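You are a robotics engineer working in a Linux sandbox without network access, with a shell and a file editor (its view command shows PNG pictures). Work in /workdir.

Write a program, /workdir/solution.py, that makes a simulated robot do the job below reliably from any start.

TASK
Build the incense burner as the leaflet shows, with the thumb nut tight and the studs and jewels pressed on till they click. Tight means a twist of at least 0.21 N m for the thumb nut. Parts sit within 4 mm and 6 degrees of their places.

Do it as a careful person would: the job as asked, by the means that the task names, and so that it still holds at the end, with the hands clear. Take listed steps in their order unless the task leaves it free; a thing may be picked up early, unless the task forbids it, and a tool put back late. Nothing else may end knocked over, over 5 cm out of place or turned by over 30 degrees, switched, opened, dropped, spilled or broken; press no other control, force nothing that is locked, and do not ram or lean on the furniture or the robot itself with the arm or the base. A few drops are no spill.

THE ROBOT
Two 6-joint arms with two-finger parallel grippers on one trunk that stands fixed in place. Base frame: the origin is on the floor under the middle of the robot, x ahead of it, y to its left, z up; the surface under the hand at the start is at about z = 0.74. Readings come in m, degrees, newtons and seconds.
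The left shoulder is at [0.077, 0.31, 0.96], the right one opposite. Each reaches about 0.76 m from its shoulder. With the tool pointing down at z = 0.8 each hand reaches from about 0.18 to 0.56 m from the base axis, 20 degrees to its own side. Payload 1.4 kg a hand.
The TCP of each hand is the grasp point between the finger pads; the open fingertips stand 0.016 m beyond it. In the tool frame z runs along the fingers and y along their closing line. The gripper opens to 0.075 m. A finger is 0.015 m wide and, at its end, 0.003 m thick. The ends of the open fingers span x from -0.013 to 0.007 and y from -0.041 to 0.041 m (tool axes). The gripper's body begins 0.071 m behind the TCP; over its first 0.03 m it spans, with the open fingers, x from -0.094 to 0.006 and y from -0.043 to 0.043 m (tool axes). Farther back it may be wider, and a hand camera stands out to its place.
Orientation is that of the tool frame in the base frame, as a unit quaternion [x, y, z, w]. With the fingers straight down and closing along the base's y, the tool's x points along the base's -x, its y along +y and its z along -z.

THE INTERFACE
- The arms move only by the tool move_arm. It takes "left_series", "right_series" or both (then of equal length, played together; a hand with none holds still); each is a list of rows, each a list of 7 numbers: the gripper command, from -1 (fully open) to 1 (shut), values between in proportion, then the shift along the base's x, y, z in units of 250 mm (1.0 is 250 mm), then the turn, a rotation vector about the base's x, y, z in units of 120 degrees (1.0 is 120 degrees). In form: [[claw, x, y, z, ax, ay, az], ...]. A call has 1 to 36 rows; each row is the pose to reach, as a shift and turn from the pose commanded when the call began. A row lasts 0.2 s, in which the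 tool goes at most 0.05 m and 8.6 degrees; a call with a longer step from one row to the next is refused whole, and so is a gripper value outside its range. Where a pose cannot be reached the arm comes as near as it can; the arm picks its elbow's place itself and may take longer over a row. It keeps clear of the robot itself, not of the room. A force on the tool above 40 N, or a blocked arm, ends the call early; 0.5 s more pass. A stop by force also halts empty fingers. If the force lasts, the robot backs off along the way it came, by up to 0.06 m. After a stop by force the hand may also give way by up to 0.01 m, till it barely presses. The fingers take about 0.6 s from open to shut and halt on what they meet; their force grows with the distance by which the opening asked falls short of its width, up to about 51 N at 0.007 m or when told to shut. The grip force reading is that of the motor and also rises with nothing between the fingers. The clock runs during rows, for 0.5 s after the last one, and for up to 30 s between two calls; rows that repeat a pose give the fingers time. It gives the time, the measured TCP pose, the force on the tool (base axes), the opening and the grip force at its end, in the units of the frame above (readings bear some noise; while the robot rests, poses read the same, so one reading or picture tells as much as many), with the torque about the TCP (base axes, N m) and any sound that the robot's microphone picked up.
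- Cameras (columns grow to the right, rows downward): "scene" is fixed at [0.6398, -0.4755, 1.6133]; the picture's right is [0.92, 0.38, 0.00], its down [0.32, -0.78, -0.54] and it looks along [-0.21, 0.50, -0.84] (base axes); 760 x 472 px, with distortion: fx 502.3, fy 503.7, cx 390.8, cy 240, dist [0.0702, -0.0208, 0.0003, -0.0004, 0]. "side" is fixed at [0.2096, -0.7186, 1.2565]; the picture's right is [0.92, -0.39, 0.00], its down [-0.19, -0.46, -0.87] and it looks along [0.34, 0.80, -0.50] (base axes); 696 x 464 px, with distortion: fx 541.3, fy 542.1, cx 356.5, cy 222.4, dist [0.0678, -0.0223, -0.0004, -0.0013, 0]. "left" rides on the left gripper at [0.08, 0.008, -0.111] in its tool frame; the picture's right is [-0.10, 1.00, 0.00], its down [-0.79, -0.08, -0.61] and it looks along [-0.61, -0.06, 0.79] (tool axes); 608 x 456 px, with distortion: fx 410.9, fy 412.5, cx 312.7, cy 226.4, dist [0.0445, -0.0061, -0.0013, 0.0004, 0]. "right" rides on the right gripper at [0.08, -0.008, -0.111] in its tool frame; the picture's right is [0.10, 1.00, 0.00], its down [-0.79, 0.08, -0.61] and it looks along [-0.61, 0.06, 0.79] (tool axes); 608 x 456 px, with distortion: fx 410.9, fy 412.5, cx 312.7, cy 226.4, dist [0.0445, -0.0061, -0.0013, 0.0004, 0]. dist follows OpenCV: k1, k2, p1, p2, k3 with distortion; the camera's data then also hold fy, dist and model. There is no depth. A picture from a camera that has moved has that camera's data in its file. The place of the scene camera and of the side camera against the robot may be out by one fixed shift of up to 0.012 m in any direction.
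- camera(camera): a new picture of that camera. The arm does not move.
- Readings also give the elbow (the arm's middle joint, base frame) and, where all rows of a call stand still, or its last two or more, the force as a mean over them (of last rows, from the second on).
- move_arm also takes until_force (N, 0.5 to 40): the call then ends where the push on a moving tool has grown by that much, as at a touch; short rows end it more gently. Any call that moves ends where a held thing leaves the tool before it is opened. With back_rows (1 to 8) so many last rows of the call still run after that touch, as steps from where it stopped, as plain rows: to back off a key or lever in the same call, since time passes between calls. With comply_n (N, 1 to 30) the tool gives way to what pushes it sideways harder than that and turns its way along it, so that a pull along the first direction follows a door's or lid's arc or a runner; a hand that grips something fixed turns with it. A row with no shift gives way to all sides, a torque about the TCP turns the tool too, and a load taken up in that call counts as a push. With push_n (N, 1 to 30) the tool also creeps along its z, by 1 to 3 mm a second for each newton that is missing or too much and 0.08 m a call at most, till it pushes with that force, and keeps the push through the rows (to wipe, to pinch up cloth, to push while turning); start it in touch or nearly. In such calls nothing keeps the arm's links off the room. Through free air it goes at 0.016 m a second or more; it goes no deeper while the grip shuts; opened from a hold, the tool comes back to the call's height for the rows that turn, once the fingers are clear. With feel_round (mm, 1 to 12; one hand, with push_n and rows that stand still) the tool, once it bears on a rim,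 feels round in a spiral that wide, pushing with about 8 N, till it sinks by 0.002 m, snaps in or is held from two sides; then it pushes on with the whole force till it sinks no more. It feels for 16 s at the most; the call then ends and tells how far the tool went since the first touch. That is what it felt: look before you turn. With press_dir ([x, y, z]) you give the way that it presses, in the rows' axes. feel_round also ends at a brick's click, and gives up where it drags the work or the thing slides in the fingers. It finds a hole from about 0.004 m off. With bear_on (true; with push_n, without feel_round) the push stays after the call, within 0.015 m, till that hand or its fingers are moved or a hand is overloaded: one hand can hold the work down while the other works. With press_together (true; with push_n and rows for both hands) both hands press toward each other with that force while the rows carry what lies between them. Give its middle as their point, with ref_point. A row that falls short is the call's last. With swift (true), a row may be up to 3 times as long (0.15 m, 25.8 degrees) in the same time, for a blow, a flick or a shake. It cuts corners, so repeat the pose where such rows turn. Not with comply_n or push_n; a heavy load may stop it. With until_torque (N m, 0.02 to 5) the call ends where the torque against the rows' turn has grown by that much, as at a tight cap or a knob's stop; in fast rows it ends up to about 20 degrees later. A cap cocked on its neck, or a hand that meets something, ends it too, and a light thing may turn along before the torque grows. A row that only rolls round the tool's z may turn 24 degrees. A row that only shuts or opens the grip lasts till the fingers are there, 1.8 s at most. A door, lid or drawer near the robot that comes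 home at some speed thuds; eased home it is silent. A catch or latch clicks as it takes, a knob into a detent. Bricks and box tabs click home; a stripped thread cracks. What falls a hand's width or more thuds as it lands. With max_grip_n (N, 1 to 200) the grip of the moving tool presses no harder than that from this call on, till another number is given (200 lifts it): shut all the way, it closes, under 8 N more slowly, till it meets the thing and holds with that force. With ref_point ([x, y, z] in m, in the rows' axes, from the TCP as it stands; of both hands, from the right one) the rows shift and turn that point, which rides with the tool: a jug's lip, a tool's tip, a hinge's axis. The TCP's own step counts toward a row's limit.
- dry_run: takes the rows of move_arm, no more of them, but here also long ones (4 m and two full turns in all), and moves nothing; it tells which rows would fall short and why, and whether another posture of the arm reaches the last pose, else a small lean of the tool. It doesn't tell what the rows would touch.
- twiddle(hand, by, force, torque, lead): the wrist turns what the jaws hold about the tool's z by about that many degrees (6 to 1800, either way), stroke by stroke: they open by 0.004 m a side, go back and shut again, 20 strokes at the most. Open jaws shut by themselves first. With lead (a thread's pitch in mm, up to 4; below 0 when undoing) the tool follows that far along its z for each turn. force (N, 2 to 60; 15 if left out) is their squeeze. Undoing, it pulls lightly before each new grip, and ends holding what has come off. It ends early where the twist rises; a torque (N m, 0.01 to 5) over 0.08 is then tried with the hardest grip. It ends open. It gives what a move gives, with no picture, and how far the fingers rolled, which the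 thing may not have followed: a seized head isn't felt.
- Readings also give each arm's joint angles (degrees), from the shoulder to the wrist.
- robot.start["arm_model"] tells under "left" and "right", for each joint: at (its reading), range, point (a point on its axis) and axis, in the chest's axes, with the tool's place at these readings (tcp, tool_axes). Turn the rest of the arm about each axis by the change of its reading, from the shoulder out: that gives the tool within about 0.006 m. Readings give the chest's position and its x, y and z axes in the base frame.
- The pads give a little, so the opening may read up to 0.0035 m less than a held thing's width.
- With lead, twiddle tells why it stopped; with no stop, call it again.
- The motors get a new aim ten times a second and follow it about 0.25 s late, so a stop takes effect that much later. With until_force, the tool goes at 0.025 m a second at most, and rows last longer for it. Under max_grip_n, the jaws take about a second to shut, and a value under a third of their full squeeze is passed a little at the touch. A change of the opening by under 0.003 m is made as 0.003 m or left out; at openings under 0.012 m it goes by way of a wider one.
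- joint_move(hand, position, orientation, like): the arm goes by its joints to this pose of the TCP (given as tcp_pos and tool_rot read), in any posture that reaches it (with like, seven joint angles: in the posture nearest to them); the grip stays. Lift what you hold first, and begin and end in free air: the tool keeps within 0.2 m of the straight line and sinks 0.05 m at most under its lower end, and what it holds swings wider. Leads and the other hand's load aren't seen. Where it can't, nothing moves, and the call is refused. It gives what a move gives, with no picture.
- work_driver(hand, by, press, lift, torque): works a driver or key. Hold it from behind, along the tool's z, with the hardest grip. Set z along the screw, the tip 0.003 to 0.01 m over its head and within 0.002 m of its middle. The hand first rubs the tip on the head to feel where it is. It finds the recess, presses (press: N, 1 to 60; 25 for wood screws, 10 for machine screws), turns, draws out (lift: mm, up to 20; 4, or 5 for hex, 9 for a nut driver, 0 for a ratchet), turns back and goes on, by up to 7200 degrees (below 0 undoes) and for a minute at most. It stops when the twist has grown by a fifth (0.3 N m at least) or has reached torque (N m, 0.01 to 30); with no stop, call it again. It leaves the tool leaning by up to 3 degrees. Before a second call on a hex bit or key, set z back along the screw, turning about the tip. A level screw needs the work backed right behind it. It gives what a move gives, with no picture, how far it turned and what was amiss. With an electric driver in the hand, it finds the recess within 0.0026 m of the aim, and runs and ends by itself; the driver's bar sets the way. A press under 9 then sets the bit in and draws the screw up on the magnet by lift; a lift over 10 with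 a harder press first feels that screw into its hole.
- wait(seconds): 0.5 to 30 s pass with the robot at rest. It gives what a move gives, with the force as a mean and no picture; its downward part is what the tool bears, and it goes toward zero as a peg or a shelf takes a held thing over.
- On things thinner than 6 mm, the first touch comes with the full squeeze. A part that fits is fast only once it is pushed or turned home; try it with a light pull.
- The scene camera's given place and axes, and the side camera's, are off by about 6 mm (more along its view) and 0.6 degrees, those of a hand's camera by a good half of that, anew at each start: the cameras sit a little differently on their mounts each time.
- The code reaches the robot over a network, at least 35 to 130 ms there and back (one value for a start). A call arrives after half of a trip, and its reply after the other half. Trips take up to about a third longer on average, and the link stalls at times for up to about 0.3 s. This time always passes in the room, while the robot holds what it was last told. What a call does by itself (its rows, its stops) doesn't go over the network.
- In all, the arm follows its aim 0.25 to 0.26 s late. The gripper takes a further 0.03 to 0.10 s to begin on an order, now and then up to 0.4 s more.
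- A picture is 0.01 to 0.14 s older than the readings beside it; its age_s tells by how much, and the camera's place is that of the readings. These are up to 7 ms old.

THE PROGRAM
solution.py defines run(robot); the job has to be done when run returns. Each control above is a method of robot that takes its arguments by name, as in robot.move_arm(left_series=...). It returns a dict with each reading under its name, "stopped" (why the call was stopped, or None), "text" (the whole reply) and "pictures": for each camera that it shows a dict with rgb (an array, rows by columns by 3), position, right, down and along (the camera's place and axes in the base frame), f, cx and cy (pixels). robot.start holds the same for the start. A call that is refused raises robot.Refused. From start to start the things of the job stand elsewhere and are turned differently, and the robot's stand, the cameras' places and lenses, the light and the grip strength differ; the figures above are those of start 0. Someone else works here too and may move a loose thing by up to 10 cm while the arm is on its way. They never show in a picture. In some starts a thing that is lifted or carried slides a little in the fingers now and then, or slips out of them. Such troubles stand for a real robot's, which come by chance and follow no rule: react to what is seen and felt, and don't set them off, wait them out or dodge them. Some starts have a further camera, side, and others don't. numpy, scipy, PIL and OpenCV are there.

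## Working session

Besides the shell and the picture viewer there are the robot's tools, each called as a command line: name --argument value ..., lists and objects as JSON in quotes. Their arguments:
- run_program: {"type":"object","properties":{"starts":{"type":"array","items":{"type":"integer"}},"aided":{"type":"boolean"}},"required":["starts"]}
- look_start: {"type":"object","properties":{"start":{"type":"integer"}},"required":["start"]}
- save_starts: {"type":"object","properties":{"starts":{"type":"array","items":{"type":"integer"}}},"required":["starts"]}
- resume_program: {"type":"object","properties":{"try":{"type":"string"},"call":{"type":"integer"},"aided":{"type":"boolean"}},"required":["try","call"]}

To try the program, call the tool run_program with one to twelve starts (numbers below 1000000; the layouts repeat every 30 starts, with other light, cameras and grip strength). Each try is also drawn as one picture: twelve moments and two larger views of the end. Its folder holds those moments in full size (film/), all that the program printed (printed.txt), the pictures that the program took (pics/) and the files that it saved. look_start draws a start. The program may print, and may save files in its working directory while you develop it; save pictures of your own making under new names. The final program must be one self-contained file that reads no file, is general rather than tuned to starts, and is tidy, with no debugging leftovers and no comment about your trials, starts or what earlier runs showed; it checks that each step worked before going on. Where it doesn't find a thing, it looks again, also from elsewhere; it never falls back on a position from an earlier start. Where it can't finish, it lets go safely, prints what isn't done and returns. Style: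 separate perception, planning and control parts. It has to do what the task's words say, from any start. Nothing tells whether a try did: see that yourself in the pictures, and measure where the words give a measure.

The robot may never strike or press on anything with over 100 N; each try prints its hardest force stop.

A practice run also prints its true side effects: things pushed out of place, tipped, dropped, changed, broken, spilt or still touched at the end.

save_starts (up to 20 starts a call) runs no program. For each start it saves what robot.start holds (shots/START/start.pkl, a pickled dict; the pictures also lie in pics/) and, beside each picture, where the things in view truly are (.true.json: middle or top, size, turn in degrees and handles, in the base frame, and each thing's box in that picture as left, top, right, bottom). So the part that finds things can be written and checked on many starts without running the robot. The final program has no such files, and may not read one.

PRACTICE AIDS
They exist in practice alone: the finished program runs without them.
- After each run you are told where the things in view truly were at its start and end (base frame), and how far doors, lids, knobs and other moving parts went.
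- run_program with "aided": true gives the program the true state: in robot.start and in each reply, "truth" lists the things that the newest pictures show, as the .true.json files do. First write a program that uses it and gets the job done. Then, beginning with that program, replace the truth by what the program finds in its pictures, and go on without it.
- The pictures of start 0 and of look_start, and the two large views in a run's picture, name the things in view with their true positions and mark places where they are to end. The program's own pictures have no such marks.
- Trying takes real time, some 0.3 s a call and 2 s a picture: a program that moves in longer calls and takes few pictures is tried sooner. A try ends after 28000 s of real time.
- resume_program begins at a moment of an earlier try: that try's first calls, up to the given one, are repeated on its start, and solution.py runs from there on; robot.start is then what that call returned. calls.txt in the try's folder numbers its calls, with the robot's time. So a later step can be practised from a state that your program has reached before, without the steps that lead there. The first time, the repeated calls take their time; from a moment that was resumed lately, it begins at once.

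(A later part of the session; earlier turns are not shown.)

run_program --starts '[248,257,259,260,263]' --aided true

```text
start 248: the program ran to its end; ended at 641 s after 526 calls; force stops 2, the hardest at 40 N; side effects: none; picture: runs/056_start248/film.png
truly, at the start (base frame, m): burner foot middle [0.481, 0.083, 0.822], turned -5.0 degrees; brass band middle [0.348, 0.294, 0.745], turned 11.0 degrees; turned bead middle [0.219, 0.284, 0.756], turned -17.0 degrees; brass band middle [0.432, 0.377, 0.745], turned 82.0 degrees; flared neck middle [0.608, 0.402, 0.752], turned -74.0 degrees; square capital middle [0.449, 0.244, 0.753], turned -67.0 degrees; thick washer middle [0.352, 0.192, 0.743], turned -64.0 degrees; burner body middle [0.421, -0.163, 0.79], turned 2.0 degrees; brass liner middle [0.6, -0.293, 0.758], turned -112.0 degrees; iron grate middle [0.229, -0.252, 0.75], turned 27.0 degrees; pierced lid middle [0.436, -0.272, 0.766], turned -50.0 degrees; thumb nut middle [0.607, 0.32, 0.747], turned -87.0 degrees; brass corner stud middle [0.213, 0.023, 0.749], turned 106.0 degrees; red jewel middle [0.223, 0.398, 0.746], turned 16.0 degrees; brass corner stud middle [0.352, -0.163, 0.747], turned -19.0 degrees; red jewel middle [0.256, 0.08, 0.746], turned -177.0 degrees
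truly, at the end (base frame, m): burner foot middle [0.481, 0.083, 0.822], turned -5.0 degrees; brass band middle [0.348, 0.294, 0.745], turned 11.0 degrees; turned bead middle [0.219, 0.284, 0.756], turned -17.0 degrees; brass band middle [0.432, 0.377, 0.745], turned 82.0 degrees; flared neck middle [0.608, 0.402, 0.752], turned -74.0 degrees; square capital middle [0.449, 0.244, 0.753], turned -67.0 degrees; thick washer middle [0.352, 0.192, 0.743], turned -64.0 degrees; burner body middle [0.421, -0.163, 0.79], turned 2.0 degrees; brass liner middle [0.6, -0.293, 0.758], turned -112.0 degrees; iron grate middle [0.229, -0.252, 0.75], turned 27.0 degrees; pierced lid middle [0.514, -0.326, 0.766], turned -47.0 degrees; thumb nut middle [0.607, 0.32, 0.747], turned -87.0 degrees; brass corner stud middle [0.418, -0.066, 0.747], turned -54.0 degrees; red jewel middle [0.223, 0.398, 0.746], turned 16.0 degrees; brass corner stud middle [0.352, -0.163, 0.747], turned -19.0 degrees; red jewel middle [0.256, 0.08, 0.746], turned -177.0 degrees

start 257: the program ran to its end; ended at 583 s after 500 calls; force stops 0; side effects: none; picture: runs/056_start257/film.png
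truly, at the start (base frame, m): burner foot middle [0.5, 0.218, 0.822], turned -90.0 degrees; brass band middle [0.49, 0.509, 0.745], turned -76.0 degrees; turned bead middle [0.304, 0.479, 0.756], turned 91.0 degrees; brass band middle [0.59, 0.644, 0.745], turned -79.0 degrees; flared neck middle [0.569, 0.505, 0.752], turned 2.0 degrees; square capital middle [0.5, 0.388, 0.753], turned -98.0 degrees; thick washer middle [0.667, 0.466, 0.743], turned 113.0 degrees; burner body middle [0.565, 0.071, 0.79], turned -104.0 degrees; brass liner middle [0.671, -0.126, 0.758], turned -149.0 degrees; iron grate middle [0.514, -0.068, 0.75], turned 86.0 degrees; pierced lid middle [0.339, 0.221, 0.766], turned 91.0 degrees; thumb nut middle [0.399, 0.626, 0.747], turned -108.0 degrees; brass corner stud middle [0.419, 0.442, 0.749], turned 31.0 degrees; red jewel middle [0.58, 0.321, 0.746], turned 144.0 degrees; brass corner stud middle [0.42, -0.12, 0.749], turned 24.0 degrees; red jewel middle [0.333, -0.055, 0.746], turned 90.0 degrees
truly, at the end (base frame, m): burner foot middle [0.5, 0.218, 0.822], turned -90.0 degrees; brass band middle [0.49, 0.509, 0.745], turned -76.0 degrees; turned bead middle [0.304, 0.479, 0.756], turned 91.0 degrees; brass band middle [0.59, 0.644, 0.745], turned -79.0 degrees; flared neck middle [0.569, 0.505, 0.752], turned 2.0 degrees; square capital middle [0.5, 0.388, 0.753], turned -98.0 degrees; thick washer middle [0.667, 0.466, 0.743], turned 113.0 degrees; burner body middle [0.565, 0.071, 0.79], turned -104.0 degrees; brass liner middle [0.671, -0.126, 0.758], turned -149.0 degrees; iron grate middle [0.514, -0.068, 0.75], turned 86.0 degrees; pierced lid middle [0.339, 0.221, 0.766], turned 91.0 degrees; thumb nut middle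 [0.399, 0.626, 0.747], turned -108.0 degrees; brass corner stud middle [0.419, 0.442, 0.749], turned 31.0 degrees; red jewel middle [0.58, 0.321, 0.746], turned 144.0 degrees; brass corner stud middle [0.418, -0.245, 0.747], turned 19.0 degrees; red jewel middle [0.333, -0.055, 0.746], turned 90.0 degrees

start 259: the program ran to its end; ended at 627 s after 498 calls; force stops 0; side effects: none; picture: runs/056_start259/film.png
truly, at the start (base frame, m): burner foot middle [0.5, 0.018, 0.822], turned -90.0 degrees; brass band middle [0.617, -0.016, 0.745], turned 31.0 degrees; turned bead middle [0.305, 0.138, 0.756], turned 136.0 degrees; brass band middle [0.436, 0.429, 0.745], turned 40.0 degrees; flared neck middle [0.651, 0.306, 0.752], turned -16.0 degrees; square capital middle [0.615, 0.162, 0.753], turned -38.0 degrees; thick washer middle [0.448, 0.186, 0.743], turned 136.0 degrees; burner body middle [0.617, -0.146, 0.79], turned -98.0 degrees; brass liner middle [0.631, -0.292, 0.758], turned -12.0 degrees; iron grate middle [0.43, -0.311, 0.75], turned -93.0 degrees; pierced lid middle [0.479, -0.22, 0.766], turned 21.0 degrees; thumb nut middle [0.412, 0.28, 0.747], turned -60.0 degrees; brass corner stud middle [0.443, -0.111, 0.749], turned 153.0 degrees; red jewel middle [0.481, 0.238, 0.746], turned -116.0 degrees; brass corner stud middle [0.33, -0.302, 0.749], turned 154.0 degrees; red jewel middle [0.342, 0.224, 0.746], turned -88.0 degrees
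truly, at the end (base frame, m): burner foot middle [0.5, 0.018, 0.822], turned -90.0 degrees; brass band middle [0.617, -0.016, 0.745], turned 31.0 degrees; turned bead middle [0.305, 0.138, 0.756], turned 136.0 degrees; brass band middle [0.436, 0.429, 0.745], turned 40.0 degrees; flared neck middle [0.651, 0.306, 0.752], turned -16.0 degrees; square capital middle [0.615, 0.162, 0.753], turned -38.0 degrees; thick washer middle [0.448, 0.186, 0.743], turned 136.0 degrees; burner body middle [0.617, -0.146, 0.79], turned -98.0 degrees; brass liner middle [0.631, -0.292, 0.758], turned -12.0 degrees; iron grate middle [0.43, -0.311, 0.75], turned -93.0 degrees; pierced lid middle [0.479, -0.22, 0.766], turned 21.0 degrees; thumb nut middle [0.412, 0.28, 0.747], turned -60.0 degrees; brass corner stud middle [0.396, -0.398, 0.747], turned -126.0 degrees; red jewel middle [0.481, 0.238, 0.746], turned -116.0 degrees; brass corner stud middle [0.275, -0.447, 0.729], turned -93.0 degrees; red jewel middle [0.342, 0.224, 0.746], turned -88.0 degrees

start 260: the program ran to its end; ended at 645 s after 550 calls; force stops 0; side effects: none; picture: runs/056_start260/film.png
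truly, at the start (base frame, m): burner foot middle [0.5, -0.082, 0.822], turned -90.0 degrees; brass band middle [0.525, -0.2, 0.745], turned -93.0 degrees; turned bead middle [0.388, 0.299, 0.756], turned 147.0 degrees; brass band middle [0.37, -0.053, 0.745], turned -6.0 degrees; flared neck middle [0.333, 0.031, 0.752], turned 30.0 degrees; square capital middle [0.551, 0.11, 0.753], turned 33.0 degrees; thick washer middle [0.321, 0.21, 0.743], turned -105.0 degrees; burner body middle [0.637, -0.268, 0.79], turned -87.0 degrees; brass liner middle [0.699, -0.396, 0.758], turned -152.0 degrees; iron grate middle [0.368, -0.443, 0.75], turned 80.0 degrees; pierced lid middle [0.474, -0.296, 0.766], turned -142.0 degrees; thumb nut middle [0.604, -0.13, 0.747], turned -82.0 degrees; brass corner stud middle [0.33, -0.299, 0.749], turned 125.0 degrees; red jewel middle [0.291, 0.096, 0.746], turned 69.0 degrees; brass corner stud middle [0.305, -0.104, 0.749], turned 112.0 degrees; red jewel middle [0.52, 0.283, 0.746], turned 152.0 degrees
truly, at the end (base frame, m): burner foot middle [0.5, -0.082, 0.822], turned -90.0 degrees; brass band middle [0.525, -0.2, 0.745], turned -93.0 degrees; turned bead middle [0.388, 0.299, 0.756], turned 147.0 degrees; brass band middle [0.37, -0.053, 0.745], turned -6.0 degrees; flared neck middle [0.333, 0.031, 0.752], turned 30.0 degrees; square capital middle [0.551, 0.11, 0.753], turned 33.0 degrees; thick washer middle [0.321, 0.21, 0.743], turned -105.0 degrees; burner body middle [0.637, -0.268, 0.79], turned -87.0 degrees; brass liner middle [0.699, -0.396, 0.758], turned -152.0 degrees; iron grate middle [0.368, -0.443, 0.75], turned 80.0 degrees; pierced lid middle [0.474, -0.296, 0.766], turned -142.0 degrees; thumb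 nut middle [0.604, -0.13, 0.747], turned -82.0 degrees; brass corner stud middle [0.32, -0.53, 0.747], turned 114.0 degrees; red jewel middle [0.291, 0.096, 0.746], turned 69.0 degrees; brass corner stud middle [0.439, 0.206, 0.747], turned -84.0 degrees; red jewel middle [0.52, 0.283, 0.746], turned 152.0 degrees

start 263: the program ran to its end; ended at 715 s after 568 calls; force stops 0; side effects: none; picture: runs/056_start263/film.png
truly, at the start (base frame, m): burner foot middle [0.5, 0.018, 0.822], turned -90.0 degrees; brass band middle [0.472, 0.365, 0.745], turned -179.0 degrees; turned bead middle [0.446, 0.273, 0.756], turned -7.0 degrees; brass band middle [0.344, 0.018, 0.745], turned 132.0 degrees; flared neck middle [0.376, 0.268, 0.752], turned 92.0 degrees; square capital middle [0.545, 0.215, 0.753], turned -174.0 degrees; thick washer middle [0.555, 0.459, 0.743], turned -146.0 degrees; burner body middle [0.63, -0.147, 0.79], turned -85.0 degrees; brass liner middle [0.629, -0.283, 0.758], turned -172.0 degrees; iron grate middle [0.313, -0.166, 0.75], turned 22.0 degrees; pierced lid middle [0.498, -0.105, 0.766], turned 176.0 degrees; thumb nut middle [0.612, 0.366, 0.747], turned 142.0 degrees; brass corner stud middle [0.323, 0.145, 0.749], turned -35.0 degrees; red jewel middle [0.535, 0.304, 0.746], turned 7.0 degrees; brass corner stud middle [0.537, -0.222, 0.749], turned -38.0 degrees; red jewel middle [0.57, 0.136, 0.746], turned 132.0 degrees
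truly, at the end (base frame, m): burner foot middle [0.5, 0.018, 0.822], turned -90.0 degrees; brass band middle [0.472, 0.365, 0.745], turned -179.0 degrees; turned bead middle [0.446, 0.273, 0.756], turned -7.0 degrees; brass band middle [0.344, 0.018, 0.745], turned 132.0 degrees; flared neck middle [0.376, 0.268, 0.752], turned 92.0 degrees; square capital middle [0.545, 0.215, 0.753], turned -174.0 degrees; thick washer middle [0.555, 0.459, 0.743], turned -146.0 degrees; burner body middle [0.63, -0.147, 0.79], turned -85.0 degrees; brass liner middle [0.629, -0.283, 0.758], turned -172.0 degrees; iron grate middle [0.313, -0.166, 0.75], turned 22.0 degrees; pierced lid middle [0.498, -0.105, 0.766], turned 176.0 degrees; thumb nut middle [0.612, 0.366, 0.747], turned 142.0 degrees; brass corner stud middle [0.379, 0.156, 0.749], turned 35.0 degrees; red jewel middle [0.535, 0.304, 0.746], turned 7.0 degrees; brass corner stud middle [0.398, -0.438, 0.749], turned 74.0 degrees; red jewel middle [0.57, 0.136, 0.746], turned 132.0 degrees
```

```bash
cd /workdir; grep "## LAY" runs/056_*/log.txt | sed 's/runs.056_start//; s/.log.txt:/ /; s/## LAY//' | awk '{split($3,a,"->"); print a[2],$4,$0}' | sort -s -k1,2 | cut -d' ' -f3- | cut -c1-170; grep -h "## SETBACK" runs/056_*/log.txt | cut -d' ' -f4-12 | sort | uniq -c
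```

```text
248 [171]  90->145 gentle toolx -0.51 h 2.4 finger 3.7 F 3 | none | none | none | none
248 [401]  145->145 gentle toolx -0.35 h 2.6 finger 3.6 F 0 | none | none | none | none
248 [523]  145->145 gentle toolx -0.12 h 2.3 finger 3.6 F 1 | none | none | none | none
257 [152]  145->145 gentle toolx 0.09 h 2.6 finger 3.2 F 1 | 415 -244 z752 t144 | 415 -244 z752 t144 | 415 -244 z749 t145 | 415 -244 z749 t145
257 [277]  145->145 gentle toolx 0.29 h 1.6 finger 1.6 F -0 | 413 -243 z752 t146 | 413 -243 z752 t146 | 407 -238 z747 t92 | 407 -238 z747 t92
257 [370]  90->145 gentle toolx 0.30 h 2.5 finger 1.0 F 1 | none | none | none | none
257 [498]  90->145 gentle toolx -0.65 h 2.0 finger 2.8 F 1 | none | none | none | none
259 [172]  90->145 gentle toolx 0.54 h 2.3 finger 2.5 F 1 | 399 -403 z752 t143 | 399 -403 z752 t143 | 399 -402 z749 t145 | 399 -402 z749 t145
259 [298]  90->145 gentle toolx 0.47 h 2.8 finger 2.1 F 1 | 397 -405 z754 t144 | 397 -405 z754 t144 | none | 391 -410 z729 t180
259 [496]  145->145 gentle toolx 0.02 h 3.4 finger 4.0 F -0 | 403 -402 z753 t146 | 404 -402 z753 t146 | 396 -398 z747 t92 | 396 -398 z747 t92
260 [270]  145->145 gentle toolx -0.37 h 1.6 finger 2.2 F -0 | none | none | none | none
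260 [409]  90->145 gentle toolx -0.70 h 2.8 finger 2.9 F 1 | none | none | none | none
260 [548]  145->145 gentle toolx -0.44 h 2.4 finger 3.0 F 0 | 431 205 z752 t146 | 432 205 z752 t146 | 439 206 z747 t92 | 439 206 z747 t92
263 [176]  90->145 gentle toolx 0.39 h 2.2 finger 1.4 F -0 | 357 117 z750 t144 | 357 117 z750 t144 | 357 117 z749 t145 | 357 117 z749 t145
263 [318]  145->145 gentle toolx 0.31 h 2.4 finger 3.5 F 0 | 355 120 z751 t142 | 356 119 z751 t142 | 358 118 z749 t145 | 358 118 z749 t145
263 [435]  145->145 gentle toolx -0.17 h 2.2 finger 3.7 F 0 | 416 -339 z752 t145 | 415 -339 z752 t145 | 415 -339 z749 t145 | 415 -339 z749 t145
263 [566]  90->145 gentle toolx -0.66 h 2.7 finger 3.6 F 0 | 399 -439 z751 t148 | 399 -439 z751 t148 | 398 -438 z749 t145 | 398 -438 z749 t145
248 [100]  145->145 press  toolx -0.33 h 0.3 finger 0.6 F 4 | none | none | none | none
257 [97]  145->145 press  toolx -0.08 h 0.3 finger 2.3 F 4 | none | none | none | none
257 [209]  145->145 press  toolx 0.12 h 0.2 finger 2.2 F 2 | 416 -244 z749 t140 | 416 -244 z749 t140 | 418 -245 z749 t145 | 418 -245 z749 t145
257 [436]  145->145 press  toolx 0.26 h -0.2 finger -0.1 F 2 | none | none | none | none
259 [105]  145->145 press  toolx -0.44 h -0.3 finger 0.3 F 2 | 318 14 z750 t145 | 318 14 z750 t145 | 318 14 z749 t145 | 318 14 z749 t145
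259 [230]  145->145 press  toolx 0.23 h 1.9 finger 2.6 F 6 | 398 -404 z749 t142 | 398 -404 z749 t142 | 398 -404 z749 t145 | 398 -404 z749 t145
259 [354]  145->145 press  toolx 0.25 h 0.3 finger 1.0 F 0 | none | none | none | none
260 [198]  145->145 press  toolx -0.46 h 0.5 finger 0.2 F 2 | none | none | none | none
260 [341]  90->145 press  toolx -0.71 h -0.2 finger 0.8 F 2 | 385 125 z750 t148 | 384 125 z750 t148 | 385 125 z749 t145 | 385 125 z749 t145
263 [105]  90->145 press  toolx -0.70 h 3.0 finger 2.3 F 4 | none | none | none | none
263 [251]  90->145 press  toolx 0.47 h 1.7 finger 1.2 F 5 | none | none | none | none
263 [370]  145->145 press  toolx 0.02 h -0.7 finger 0.5 F 3 | 419 -338 z749 t145 | 419 -338 z749 t145 | 419 -338 z749 t145 | 419 -338 z749 t145
263 [503]  90->145 press  toolx 0.38 h 2.1 finger 0.4 F 4 | 377 158 z750 t144 | 378 158 z750 t144 | 379 156 z749 t145 | 379 156 z749 t145
248 [136]  145->90 gentle toolx 0.60 h 2.7 finger 2.4 F 1 | none | none | none | none
248 [267]  90->90 gentle toolx 0.30 h 2.8 finger 4.1 F 0 | 334 74 z749 t90 | 333 74 z749 t90 | 336 75 z747 t92 | 336 75 z747 t92
248 [364]  90->90 gentle toolx 0.31 h 3.2 finger 4.1 F 0 | 335 75 z750 t91 | 335 74 z749 t91 | 337 75 z747 t92 | 337 75 z747 t92
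248 [493]  90->90 gentle toolx -0.07 h 1.8 finger 2.3 F 0 | 418 -65 z749 t91 | 418 -66 z747 t92 | 418 -66 z747 t92 | 418 -66 z747 t92
257 [244]  90->90 gentle toolx 0.24 h 2.6 finger 3.6 F 1 | none | none | none | none
257 [335]  90->90 gentle toolx 0.08 h 1.7 finger 2.1 F 1 | 412 -245 z748 t91 | 412 -245 z749 t91 | 413 -247 z747 t92 | 413 -247 z747 t92
257 [469]  145->90 gentle toolx 0.30 h 2.7 finger 3.1 F -2 | none | none | none | none
259 [137]  90->90 gentle toolx -0.03 h 0.6 finger 2.1 F -1 | 397 -402 z747 t90 | 397 -402 z747 t90 | 398 -402 z747 t92 | 398 -402 z747 t92
259 [262]  145->90 gentle toolx -0.72 h 4.7 finger 3.5 F 3 | 400 -406 z749 t89 | 400 -406 z749 t89 | 397 -409 z747 t92 | 397 -409 z747 t92
260 [234]  145->90 gentle toolx -0.61 h 3.6 finger 2.8 F 2 | 384 110 z749 t88 | 384 110 z749 t88 | 383 111 z747 t92 | 383 111 z747 t92
263 [140]  145->90 gentle toolx -0.47 h 1.6 finger 2.0 F -0 | 356 117 z748 t87 | 356 117 z748 t87 | 356 119 z747 t92 | 356 119 z747 t92
263 [289]  145->90 gentle toolx 0.20 h 2.4 finger 2.1 F 1 | none | none | none | none
263 [399]  145->90 gentle toolx -0.52 h 2.1 finger 1.7 F 0 | 376 159 z748 t88 | 376 159 z748 t88 | 377 158 z747 t92 | 377 158 z747 t92
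263 [538]  145->90 gentle toolx 0.13 h 2.3 finger 1.8 F -1 | 401 -439 z750 t91 | 402 -439 z750 t91 | 397 -437 z747 t92 | 397 -436 z747 t92
248 [72]  145->90 press  toolx -0.45 h 2.4 finger 2.2 F 12 | 338 77 z748 t87 | 338 77 z748 t87 | 335 75 z747 t92 | 335 75 z747 t92
257 [68]  145->90 press  toolx -0.61 h 0.5 finger 0.6 F 3 | none | none | none | none
257 [181]  145->90 press  toolx -0.66 h -0.3 finger -0.6 F 3 | none | none | none | none
257 [305]  90->90 press  toolx 0.25 h -0.2 finger 0.6 F 2 | none | none | none | none
257 [407]  90->90 press  toolx 0.34 h 2.0 finger 3.8 F 5 | 416 -246 z747 t90 | 416 -246 z747 t90 | 418 -245 z747 t92 | 418 -245 z747 t92
259 [70]  145->90 press  toolx -0.52 h 2.1 finger 2.2 F 10 | 401 -403 z747 t87 | 401 -404 z747 t87 | 402 -404 z747 t92 | 402 -404 z747 t92
260 [73]  145->90 press  toolx -0.46 h 2.4 finger 3.0 F 10 | 320 -531 z747 t87 | 320 -530 z747 t87 | 320 -530 z747 t92 | 320 -530 z747 t92
260 [304]  145->90 press  toolx 0.21 h 0.8 finger -1.1 F 3 | none | none | none | none
260 [443]  145->90 press  toolx 0.21 h 1.4 finger 1.6 F 3 | none | none | none | none
263 [74]  145->90 press  toolx 0.40 h 2.9 finger 1.2 F 4 | none | none | none | none
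263 [212]  145->90 press  toolx -0.60 h 0.3 finger 0.7 F 1 | none | none | none | none
      1 the right arm was stopped (stopped in row 1
      1 the right arm was stopped (stopped in row 2
      1 the stud is not in the fingers
      5 the stud is not where it was
      1 the stud lies another way round
```

```bash
cd /workdir; ls; wc -l src/*.py; diff -rq src dev/src_ctx14a
```

```text
__pycache__
dev
pics
runs
shots
solution.py
src
start0
   145 src/a_geometry.py
   202 src/b_shapes.py
    44 src/c_parts.py
   163 src/d_robot.py
   255 src/e_picture.py
   182 src/f_detect.py
   147 src/g_belief.py
   373 src/h_world.py
   150 src/i_routes.py
   356 src/j_plans.py
   199 src/k_arms.py
   344 src/l_skills.py
   381 src/m_fitting.py
   268 src/n_job.py
  3209 total
Files src/f_detect.py and dev/src_ctx14a/f_detect.py differ
Files src/k_arms.py and dev/src_ctx14a/k_arms.py differ
```

```bash
cd /workdir; cat src/j_plans.py
```

```text
# =============================================================================
# Planning: grasps, seats, and ways to bring a part to its seat
# =============================================================================

HOVER = 35 * MM
STRAINED = 6.0  # the cost from which a move is better made another way
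FINGER_CORNERS = FINGER_OUTLINE[[0, 1, 3]] * [1, 0, 1]


class Grasp:
    """A way to hold a part: the tool's pose in the part's frame, and the side from which the hand comes."""

    def __init__(self, tool, away, width, cost, seats, inside):
        self.tool, self.away, self.width, self.cost, self.seats, self.inside = tool, away, width, cost, seats, inside

    def opened(self, play):
        return min(self.width + (-play if self.inside else play), FULL_GAP)

    def spun(self, spin):
        return Grasp(spin @ self.tool, spin[:3, :3] @ self.away, self.width, self.cost, self.seats, self.inside)


def grasps(width, floor, tilts, place=np.eye(4), spins=(0,), cost=0.0, seats=True, inside=False):
    """Grasps on the z axis of `place`, fingertips at `floor`; `tilts` are the least, the best and the most."""
    found = []
    for spin, tilt in itertools.product(spins, range(tilts[0], tilts[2] + 1, 5)):
        attitude = tool_attitude(spin, tilt) @ shift(*-PAD)
        tool = place @ shift(z=floor * MM - apply(attitude, FINGER_CORNERS)[:, 2].min()) @ attitude
        found.append(Grasp(tool, place[:3, 2], width * MM, cost + ((tilt - tilts[1]) / 25) ** 2, seats, inside))
    return found


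def all_round(width, height):
    """Grasps from every side on the diameter at that height, for a part that has fallen over."""
    attitudes = {tilt: tool_attitude(0, tilt) for tilt in range(-165, 195, 5)}
    return [Grasp(at_mm(0, 0, height) @ attitude @ shift(*-PAD) @ at_mm(0, 0, -back), -attitude[:3, 2], width * MM,
                  abs(tilt - 15) / 40 + back / 3, False, False) for tilt, attitude in attitudes.items() for back in (0, 3)]


BODY_WALL = at_mm(0, 38.5, 89.6) @ turn_x(-6.4)
GRASPS = {
    'foot': grasps(11.8, 123, (0, 15, 45)) + grasps(5.8, 154, (0, 15, 45), cost=3.0),
    'stud': grasps(13.8, 2.7, (15, 25, 35)) + grasps(4.4, 3.8, (-40, 5, 90), turn_y(180), seats=False),
    'jewel': grasps(15.8, 2.5, (0, 10, 30)) + grasps(15.8, 2.5, (-25, 10, 50), cost=0.1, seats=False),
    'band': grasps(37.6, 2, (-35, -5, 50)),
    'bead': grasps(47.6, 9, (-35, -5, 50)),
    'neck': grasps(55.4, 11, (-35, -5, 50)),
    'capital': grasps(47, 12.5, (-25, 0, 50)),
    'washer': grasps(25.8, 1.2, (-25, 0, 50)),
    'nut': grasps(28.4, 5.5, (0, 0, 0)) + grasps(28.4, 4, (5, 5, 50), seats=False),
    'body': (grasps(7.7, -20, (5, 15, 25), BODY_WALL, (0, 180))
             + grasps(7.7, -20, (30, 15, 55), BODY_WALL, (0, 180), seats=False)),
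    'liner': (grasps(41, 17, (10, 20, 45), inside=True)
              + grasps(30.4, -6, (0, 20, 60), at_mm(-38, 0, 35.5), cost=1.0, seats=False)),
    'grate': grasps(12.6, 9, (5, 20, 50)),
    'lid': grasps(17.4, 34, (0, 15, 55), spins=range(0, 90, 15)),
}
RESCUE_GRASPS = {
    'stud': all_round(13.8, 3.7), 'jewel': all_round(15.8, 4), 'band': all_round(37.6, 5), 'bead': all_round(47.6, 16),
    'neck': all_round(26, 4) + all_round(55.4, 19), 'capital': all_round(47, 18), 'liner': all_round(53, 12),
    'nut': all_round(28.4, 10.5) + grasps(17.8, -4.3, (-20, 5, 30), turn_y(180), seats=False),
    'body': all_round(67, 10) + grasps(7.7, -14, (55, 15, 70), BODY_WALL, (0, 180), seats=False),
    'grate': all_round(12.6, 15) + all_round(42, 1), 'lid': all_round(17.4, 41) + all_round(52, 4),
}


class Seat:
    """Where a part belongs on another thing or, with no base, on the table.

    The part is brought to `rise` above it, meets its peg or hole at `gate` above it,
    has `play` to either side once it is on, and is pushed on with `force` at the most.
    """

    STEEPEST_PUSH = 16  # from the vertical; a flatter push would slide the foot

    def __init__(self, name, base, local, rise, gate=0.0, play=0.0, force=0.0, spins=None):
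        self.name, self.base, self.local = name, base, local
        self.rise, self.gate, self.play, self.force = rise, gate, play, force
        self.spins = spins or spins_of(SHAPES[name])

    @property
    def pose(self):
        return self.local if self.base is None else self.base.pose @ self.local

    @property
    def away(self):
        return UP if self.base is None else self.pose[:3, 2]

    def push(self, force):
        return -force * (turn_z(heading(self.away)) @ turn_y(min(angle_between(self.away, UP), self.STEEPEST_PUSH)))[:3, 2]

    def error(self, thing):
        """How a thing is off the seat, as a twist in the seat's axes."""
        return twist_between(np.eye(4), thing.shape.alike(inverse(self.pose) @ thing.pose, np.eye(4)))


class Option:
    """A planned move with its cost; it is false where no move was found."""

    def __init__(self, cost=math.inf, **details):
        self.cost = cost
        self.__dict__.update(details)

    def __bool__(self):
        return bool(self.cost < math.inf)

    def then(self, cost, **details):
        return Option(**{**self.__dict__, **details, 'cost': self.cost + cost})


def cheapest(options):
    return min(options, key=lambda option: option.cost, default=Option())


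def cheapest_after(options, extra_cost):
    """The cheapest option once a further, dearly computed cost is added."""
    best = Option()
    for option in sorted(options, key=lambda o: o.cost):
        if option.cost >= best.cost:
            break
        best = cheapest([best, option.then(extra_cost(option))])
    return best


def pick_rise(thing):
    return 60 * MM if thing.name == 'foot' else HOVER


def spins_of(shape):
    return [turn_z(angle) for angle in range(0, 360, shape.period or 15)]


def along_pads(tool, direction):
    return unit(direction - tool[:3, 1] * (direction @ tool[:3, 1]))


def gap_cost(gap):
    return math.inf if gap < 1.5 * MM else (max(0.0, 7 - gap / MM) / 3) ** 2 + (max(0.0, 16 - gap / MM) / 16) ** 2


class Planner:
    def __init__(self, world, room):
        self.world, self.room = world, room
        self.random = np.random.default_rng(0)
        self.unrest = 0.0  # chance costs, so that what has failed is not done the same way again

    def obstacles(self, side, but=(), other_joints=PARKED):
        return Obstacles(self.world, self.room, side, but, other_joints)

    def posture_cost(self, side, *tools):
        hand = self.world.hands[side]
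        to_model, cost = inverse(hand.stand), 0.0
        for tool in tools:
            joints = solve_joints(side, to_model @ tool, -10)
            if joints is None:
                return math.inf
            joints = joints - hand.offsets
            margins = np.minimum(joints - JOINT_LOW, JOINT_HIGH - joints)
            if margins.min() < 3:
                return math.inf
            cost = max(cost, ((np.maximum([15, 15, 30, 18, 20, 20] - margins, 0) / 13) ** 2).sum()
                       + (joints[4] / 60) ** 2 + (joints[5] / 110) ** 2)
        return cost

    def line_of_sight(self, side, tool):
        """Balls from the hand's camera to its fingertips."""
        points = np.linspace(self.world.cameras[side].local[:3, 3], PAD, 16)[:-1]
        return carried(tool, np.column_stack([points, np.linspace(1, 5, len(points)) * MM]))

    def crowding_cost(self, obstacles, seat, tool, lift, gap, width):
        """What it costs that things, or the robot's body, are near the hand on its way along `lift` and as it pushes."""
        hand, joints, push = obstacles.hand, obstacles.hand.joints_for(tool), seat.push(seat.force)
        balls = hand.balls(joints, gap)
        balls[FINGERS:, 3] += 6 * MM
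        if seat.base is None:
            balls = np.concatenate([balls, hand.balls(joints, width)[:FINGERS], self.line_of_sight(hand.side, tool)])
        if (balls[:, 2] - balls[:, 3]).min() < TABLE_Z - 0.8 * MM:
            return math.inf
        heights = np.linspace(5 * MM, norm(lift), 2 + int(norm(lift) / 0.025))
        swept = np.concatenate([balls + np.append(unit(lift) * height, 0) for height in heights])
        aims = [hand.joints_for(moved(tool, lift))] + [leaning(hand.side, joints, share * push) for share in (0, 0.5, 1)]
        return gap_cost(obstacles.gaps(swept).min()) + gap_cost(min(body_room(hand.side, aim, gap) for aim in aims) / 2)

    def station(self, obstacles, seat, grasp, play):
        """The best of a shape's like-looking spins for a hand to work at a seat."""
        options, pose, away = [], seat.pose, seat.away
        for spin in seat.spins:
            tool = pose @ spin @ grasp.tool
            lift = along_pads(tool, away) * seat.rise
            cost = self.posture_cost(obstacles.hand.side, tool, moved(tool, lift)) + (tool[:3, 1] @ away / 0.6) ** 2
            options.append(Option(cost + self.unrest * self.random.random(), spin=spin, tool=tool, lift=lift))
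        gaps = grasp.opened(play), grasp.width
        return cheapest_after(options, lambda o: self.crowding_cost(obstacles, seat, o.tool, o.lift, *gaps))

    def picks(self, thing, pose=None):
        """All ways to take a thing from the table, where it is or where it might be put."""
        lying = Seat(thing.name, None, thing.pose if pose is None else pose, pick_rise(thing))
        rescues = RESCUE_GRASPS.get(thing.name, []) if lying.pose[2, 2] < 0.9 else []

        def feasible(choice):
            for side in SIDES:
                obstacles, whim = self.obstacles(side, [thing]), self.unrest ** 2 * self.random.random()
                for grasp in choice:
                    station = self.station(obstacles, lying, grasp, 14 * MM)
                    if station:
                        cost = station.cost + grasp.cost + whim
                        yield Option(cost, thing=thing, side=side, grasp=grasp.spun(station.spin))
        usual = list(feasible(GRASPS[thing.name]))
        return usual if cheapest(usual).cost < 2 * STRAINED else usual + list(feasible(rescues))

    def can_take(self, thing, side, grasp):
        hand = self.world.hands[side]
        joints = hand.joints_for(thing.pose @ grasp.tool, -2)
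        return joints is not None and self.obstacles(side, [thing]).gaps(hand.balls(joints)).min() > -2 * MM

    def setting(self, thing, side, grasp, seat):
        if seat.base is not None and not grasp.seats:
            return Option()
        return self.station(self.obstacles(side, self.world.riders(thing)), seat, grasp, 8 * MM)

    def carry(self, picks, seat):
        """The best way for one hand to take a thing and set it on a seat."""
        return cheapest_after(picks, lambda p: self.setting(p.thing, p.side, p.grasp, seat).cost).then(0, seat=seat)

    def meeting(self, thing, side, held, seat, samples=2500):
        """Where one hand can pass a thing to the other, so that this one can set it on the seat."""
        taker, pairs = OTHER[side], []
        for grasp in GRASPS[thing.name]:
            if grasp.width == held.width < 20 * MM:  # too small a hold for four fingers
                continue
            cost = grasp.cost + self.setting(thing, taker, grasp, seat).cost
            for spun in map(grasp.spun, spins_of(thing.shape)) if cost < math.inf else ():
                relative = inverse(held.tool) @ spun.tool
                gap = ball_gaps(carried(relative, hand_balls(spun.width, ARM_GUARD)),
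                                hand_balls(held.opened(3 * MM), ARM_GUARD)).min()
                pairs.append(Option(cost + gap_cost(gap + 2 * MM) + 0.5 * relative[1, 1] ** 2, grasp=spun))
        least = cheapest(pairs).cost
        pairs = [pair for pair in pairs if pair.cost < least + 1.2]
        options, to_part = [], inverse(held.tool)
        low = [self.room.near + 0.06, -0.2, 0.80, 10, 20, -115]
        high = [0.52, 0.2, 1.05, 110, 100, 115]
        for x, y, z, inward, tilt, roll in self.random.uniform(low, high, (samples if pairs else 0, 6)):
            giving = shift(x, y, z) @ tool_attitude(-inward * SIDES[side], tilt) @ turn_z(roll)
            cost = self.posture_cost(side, giving, moved(giving, (giving @ to_part)[:3, :3] @ held.away * HOVER))
            for pair in self.random.choice(pairs, 4) if cost < 2.5 else ():
                pose = giving @ to_part
                taking, lift = pose @ pair.grasp.tool, pose[:3, :3] @ pair.grasp.away * HOVER
                options.append(pair.then(cost + self.posture_cost(taker, taking, moved(taking, lift)) + 7 * (z - 0.8),
                                         giving=giving, taking=taking, lift=lift))
        around = {each: self.obstacles(each, [thing]) for each in SIDES}

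        def crowding(option):
            stops = [(side, option.giving), (side, moved(option.giving, -option.lift)),
                     (taker, option.taking), (taker, moved(option.taking, option.lift))]
            return gap_cost(min(around[each].clearance_at(tool) for each, tool in stops) - 12 * MM)
        return cheapest_after(options, crowding)

    def pass_over(self, picks, seat):
        """The best way to take a thing with one hand and set it on a seat with the other."""
        firsts = [cheapest(p for p in picks if p.side == side and p.grasp.away[2] < 0) for side in SIDES]
        best = cheapest_after(firsts, lambda p: self.meeting(p.thing, p.side, p.grasp, seat, 600).cost)
        return best.then(0, seat=seat)

    def free_spots(self, thing, sides, keep_clear=(), wanted=5):
        """Clear places on the table that are handy for these arms."""
        radius = thing.shape.radius
        spots = np.array([cell for cell in self.world.cells[::2, ::2].reshape(-1, 3)
                          if self.room.holds(cell[0], cell[1], radius + 0.02)])
        taken = np.concatenate([cloud_balls(t.shape, t.pose) for t in [*self.world.things, *keep_clear] if t is not thing])
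        gaps = ball_gaps(np.column_stack([spots * [1, 1, 0], np.full(len(spots), radius)]), taken * [1, 1, 0, 0])
        costs = (np.maximum(0.06 - gaps, 0) / 0.03) ** 2 + 1e3 * (gaps < 0.025)
        for side in sides:
            costs += ((np.linalg.norm((spots - arm_base(side))[:, :2], axis=1) - 0.36) / 0.1) ** 2
        costs += 2 * np.linalg.norm(spots - thing.middle, axis=1) + (np.maximum(0.32 - spots[:, 0], 0) / 0.05) ** 2
        chosen = []
        for index in np.argsort(costs)[:np.count_nonzero(costs < 1e3)]:
            if len(chosen) < wanted and all(norm(spots[index] - other) > 0.05 for other in chosen):
                chosen.append(spots[index])
        return [spot * [1, 1, 0] for spot in chosen]

    def table_seats(self, thing, spots):
        yaws = range(0, thing.shape.period or 1, 30)
        return [Seat(thing.name, None, moved(resting(thing.shape, USUAL_TILTS.get(thing.name, (0,))[0], yaw), spot), HOVER)
                for spot in spots for yaw in yaws]

    def makeshift(self, thing, side, grasp, spots):
        """The best way to let a thing go just over the table, hanging as nearly right way up as it can."""
        options = []
        for spot, tilt in itertools.product(spots, (-35, -25, -10, 10, 25, 40, 45, 50)):
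            attitude = tool_attitude(heading(spot - arm_base(side)), tilt)
            pose, balls = attitude @ inverse(grasp.tool), carried(attitude, hand_balls(grasp.width))
            lowest = min(apply(pose, thing.shape.cloud)[:, 2].min(), (balls[:, 2] - balls[:, 3]).min() - MM)
            seat = Seat(thing.name, None, moved(pose, spot + UP * (TABLE_Z - lowest)), HOVER, spins=[np.eye(4)])
            options.append(Option(abs(tilt_off(thing.name, pose)) / 6, seat=seat))
        return cheapest_after(options, lambda o: self.setting(thing, side, grasp, o.seat).cost)

    def righting(self, thing, picks):
        """The pick with which one move can turn a fallen thing farthest toward its usual lie."""
        spots = {side: self.free_spots(thing, [side], wanted=2) for side in SIDES}
        return cheapest_after(picks, lambda p: self.makeshift(thing, p.side, p.grasp, spots[p.side]).cost)

    def straight(self, picks, seat):
        return self.carry(picks, seat) or self.pass_over(picks, seat)

    def relay(self, thing, picks, seat):
        """The best way to put a thing down where it can then be taken to its seat."""
        options = []
        for sides in (['left'], ['right'], SIDES):
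            for stop in self.table_seats(thing, self.free_spots(thing, sides, wanted=3)):
                options.append(self.straight(picks, stop))
        return cheapest_after(options, lambda o: self.straight(self.picks(thing, o.seat.pose), seat).cost)

    def reaches(self, seat):
        """Whether either hand could work at a seat without strain; one that faces the robot is too poorly seen."""
        return seat.away[0] > -0.4 and any(
            grasp.cost + self.station(self.obstacles(side), seat, grasp, 8 * MM).cost < STRAINED
            for side in SIDES for grasp in GRASPS[seat.name] if grasp.seats)

    def viewpoint(self, point, sides, across):
        """Where one of these hands has a near view of a point, as nearly across a level direction as it can."""
        options = []
        for side, turn, tilt, distance in itertools.product(sides, (-50, -25, 0, 25, 50), (0, 15, 30, 45), (0.11, 0.18)):
            azimuth = heading(point - arm_base(side)) + turn
            tool = shift(*point) @ tool_attitude(azimuth, tilt) @ shift(0.46 * distance - 0.03, 0, -distance)
            cost = self.posture_cost(side, tool) + 10 * distance + (tilt / 40) ** 2 + self.unrest * self.random.random()
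            options.append(Option(cost + 6 * (turn_z(azimuth)[:3, 0] @ across) ** 2, side=side, tool=tool))
        return cheapest_after(options, lambda o: gap_cost(self.obstacles(o.side).clearance_at(o.tool) - 0.02))

    def is_clear(self, foot, pose):
        """Whether no loose part lies where the foot would stand."""
        return all(np.abs(apply(inverse(pose) @ t.pose, t.shape.cloud)[:, :2]).max(1).min() > foot.shape.high[0] + 5 * MM
                   for t in filter(self.world.is_loose, self.world.things))

    def site(self, foot, hemmed_in):
        """Where the foot is handy for both arms, with the loose parts that lie in the way there."""
        others = list(filter(self.world.is_loose, self.world.things))
        clouds = [apply(t.pose, t.shape.cloud) for t in others]
        half, nut = foot.shape.high[0], at_mm(0, 0, 180) @ GRASPS['nut'][0].tool
        options = []
        for x, y in self.world.cells[..., :2].reshape(-1, 2):
            reaches = {side: norm((arm_base(side) - [x, y, 0])[:2]) for side in SIDES}
            nearer = min(reaches, key=reaches.get)
            if reaches[nearer] < 0.44 and self.room.holds(x, y, half + 0.015):
                pose = shift(x, y, TABLE_Z)
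                gaps = [np.abs(cloud[:, :2] - [x, y]).max(1).min() - half for cloud in clouds]
                in_the_way = [t for t, gap in zip(others, gaps) if gap < (0.02 if t.name in GRASPS else 0.012)]
                if all(t.name in GRASPS for t in in_the_way) and all(
                        gap > 0.06 for t, gap in zip(others, gaps) if t in hemmed_in):
                    cost = 0.6 * self.posture_cost(nearer, pose @ turn_z(heading(pose[:3, 3] - arm_base(nearer))) @ nut)
                    cost += (max(0.0, reaches[OTHER[nearer]] - 0.42) / 0.07) ** 2 + 0.5 * len(in_the_way)
                    cost += sum(max(0.0, 0.04 - gap) for gap in gaps if gap > 0.02) / 0.08 + 2 * max(0.0, -y)
                    cost += (max(0.0, 0.385 - x) / 0.025) ** 2
                    options.append(Option(cost, pose=pose, in_the_way=in_the_way))
        return cheapest(options)
```

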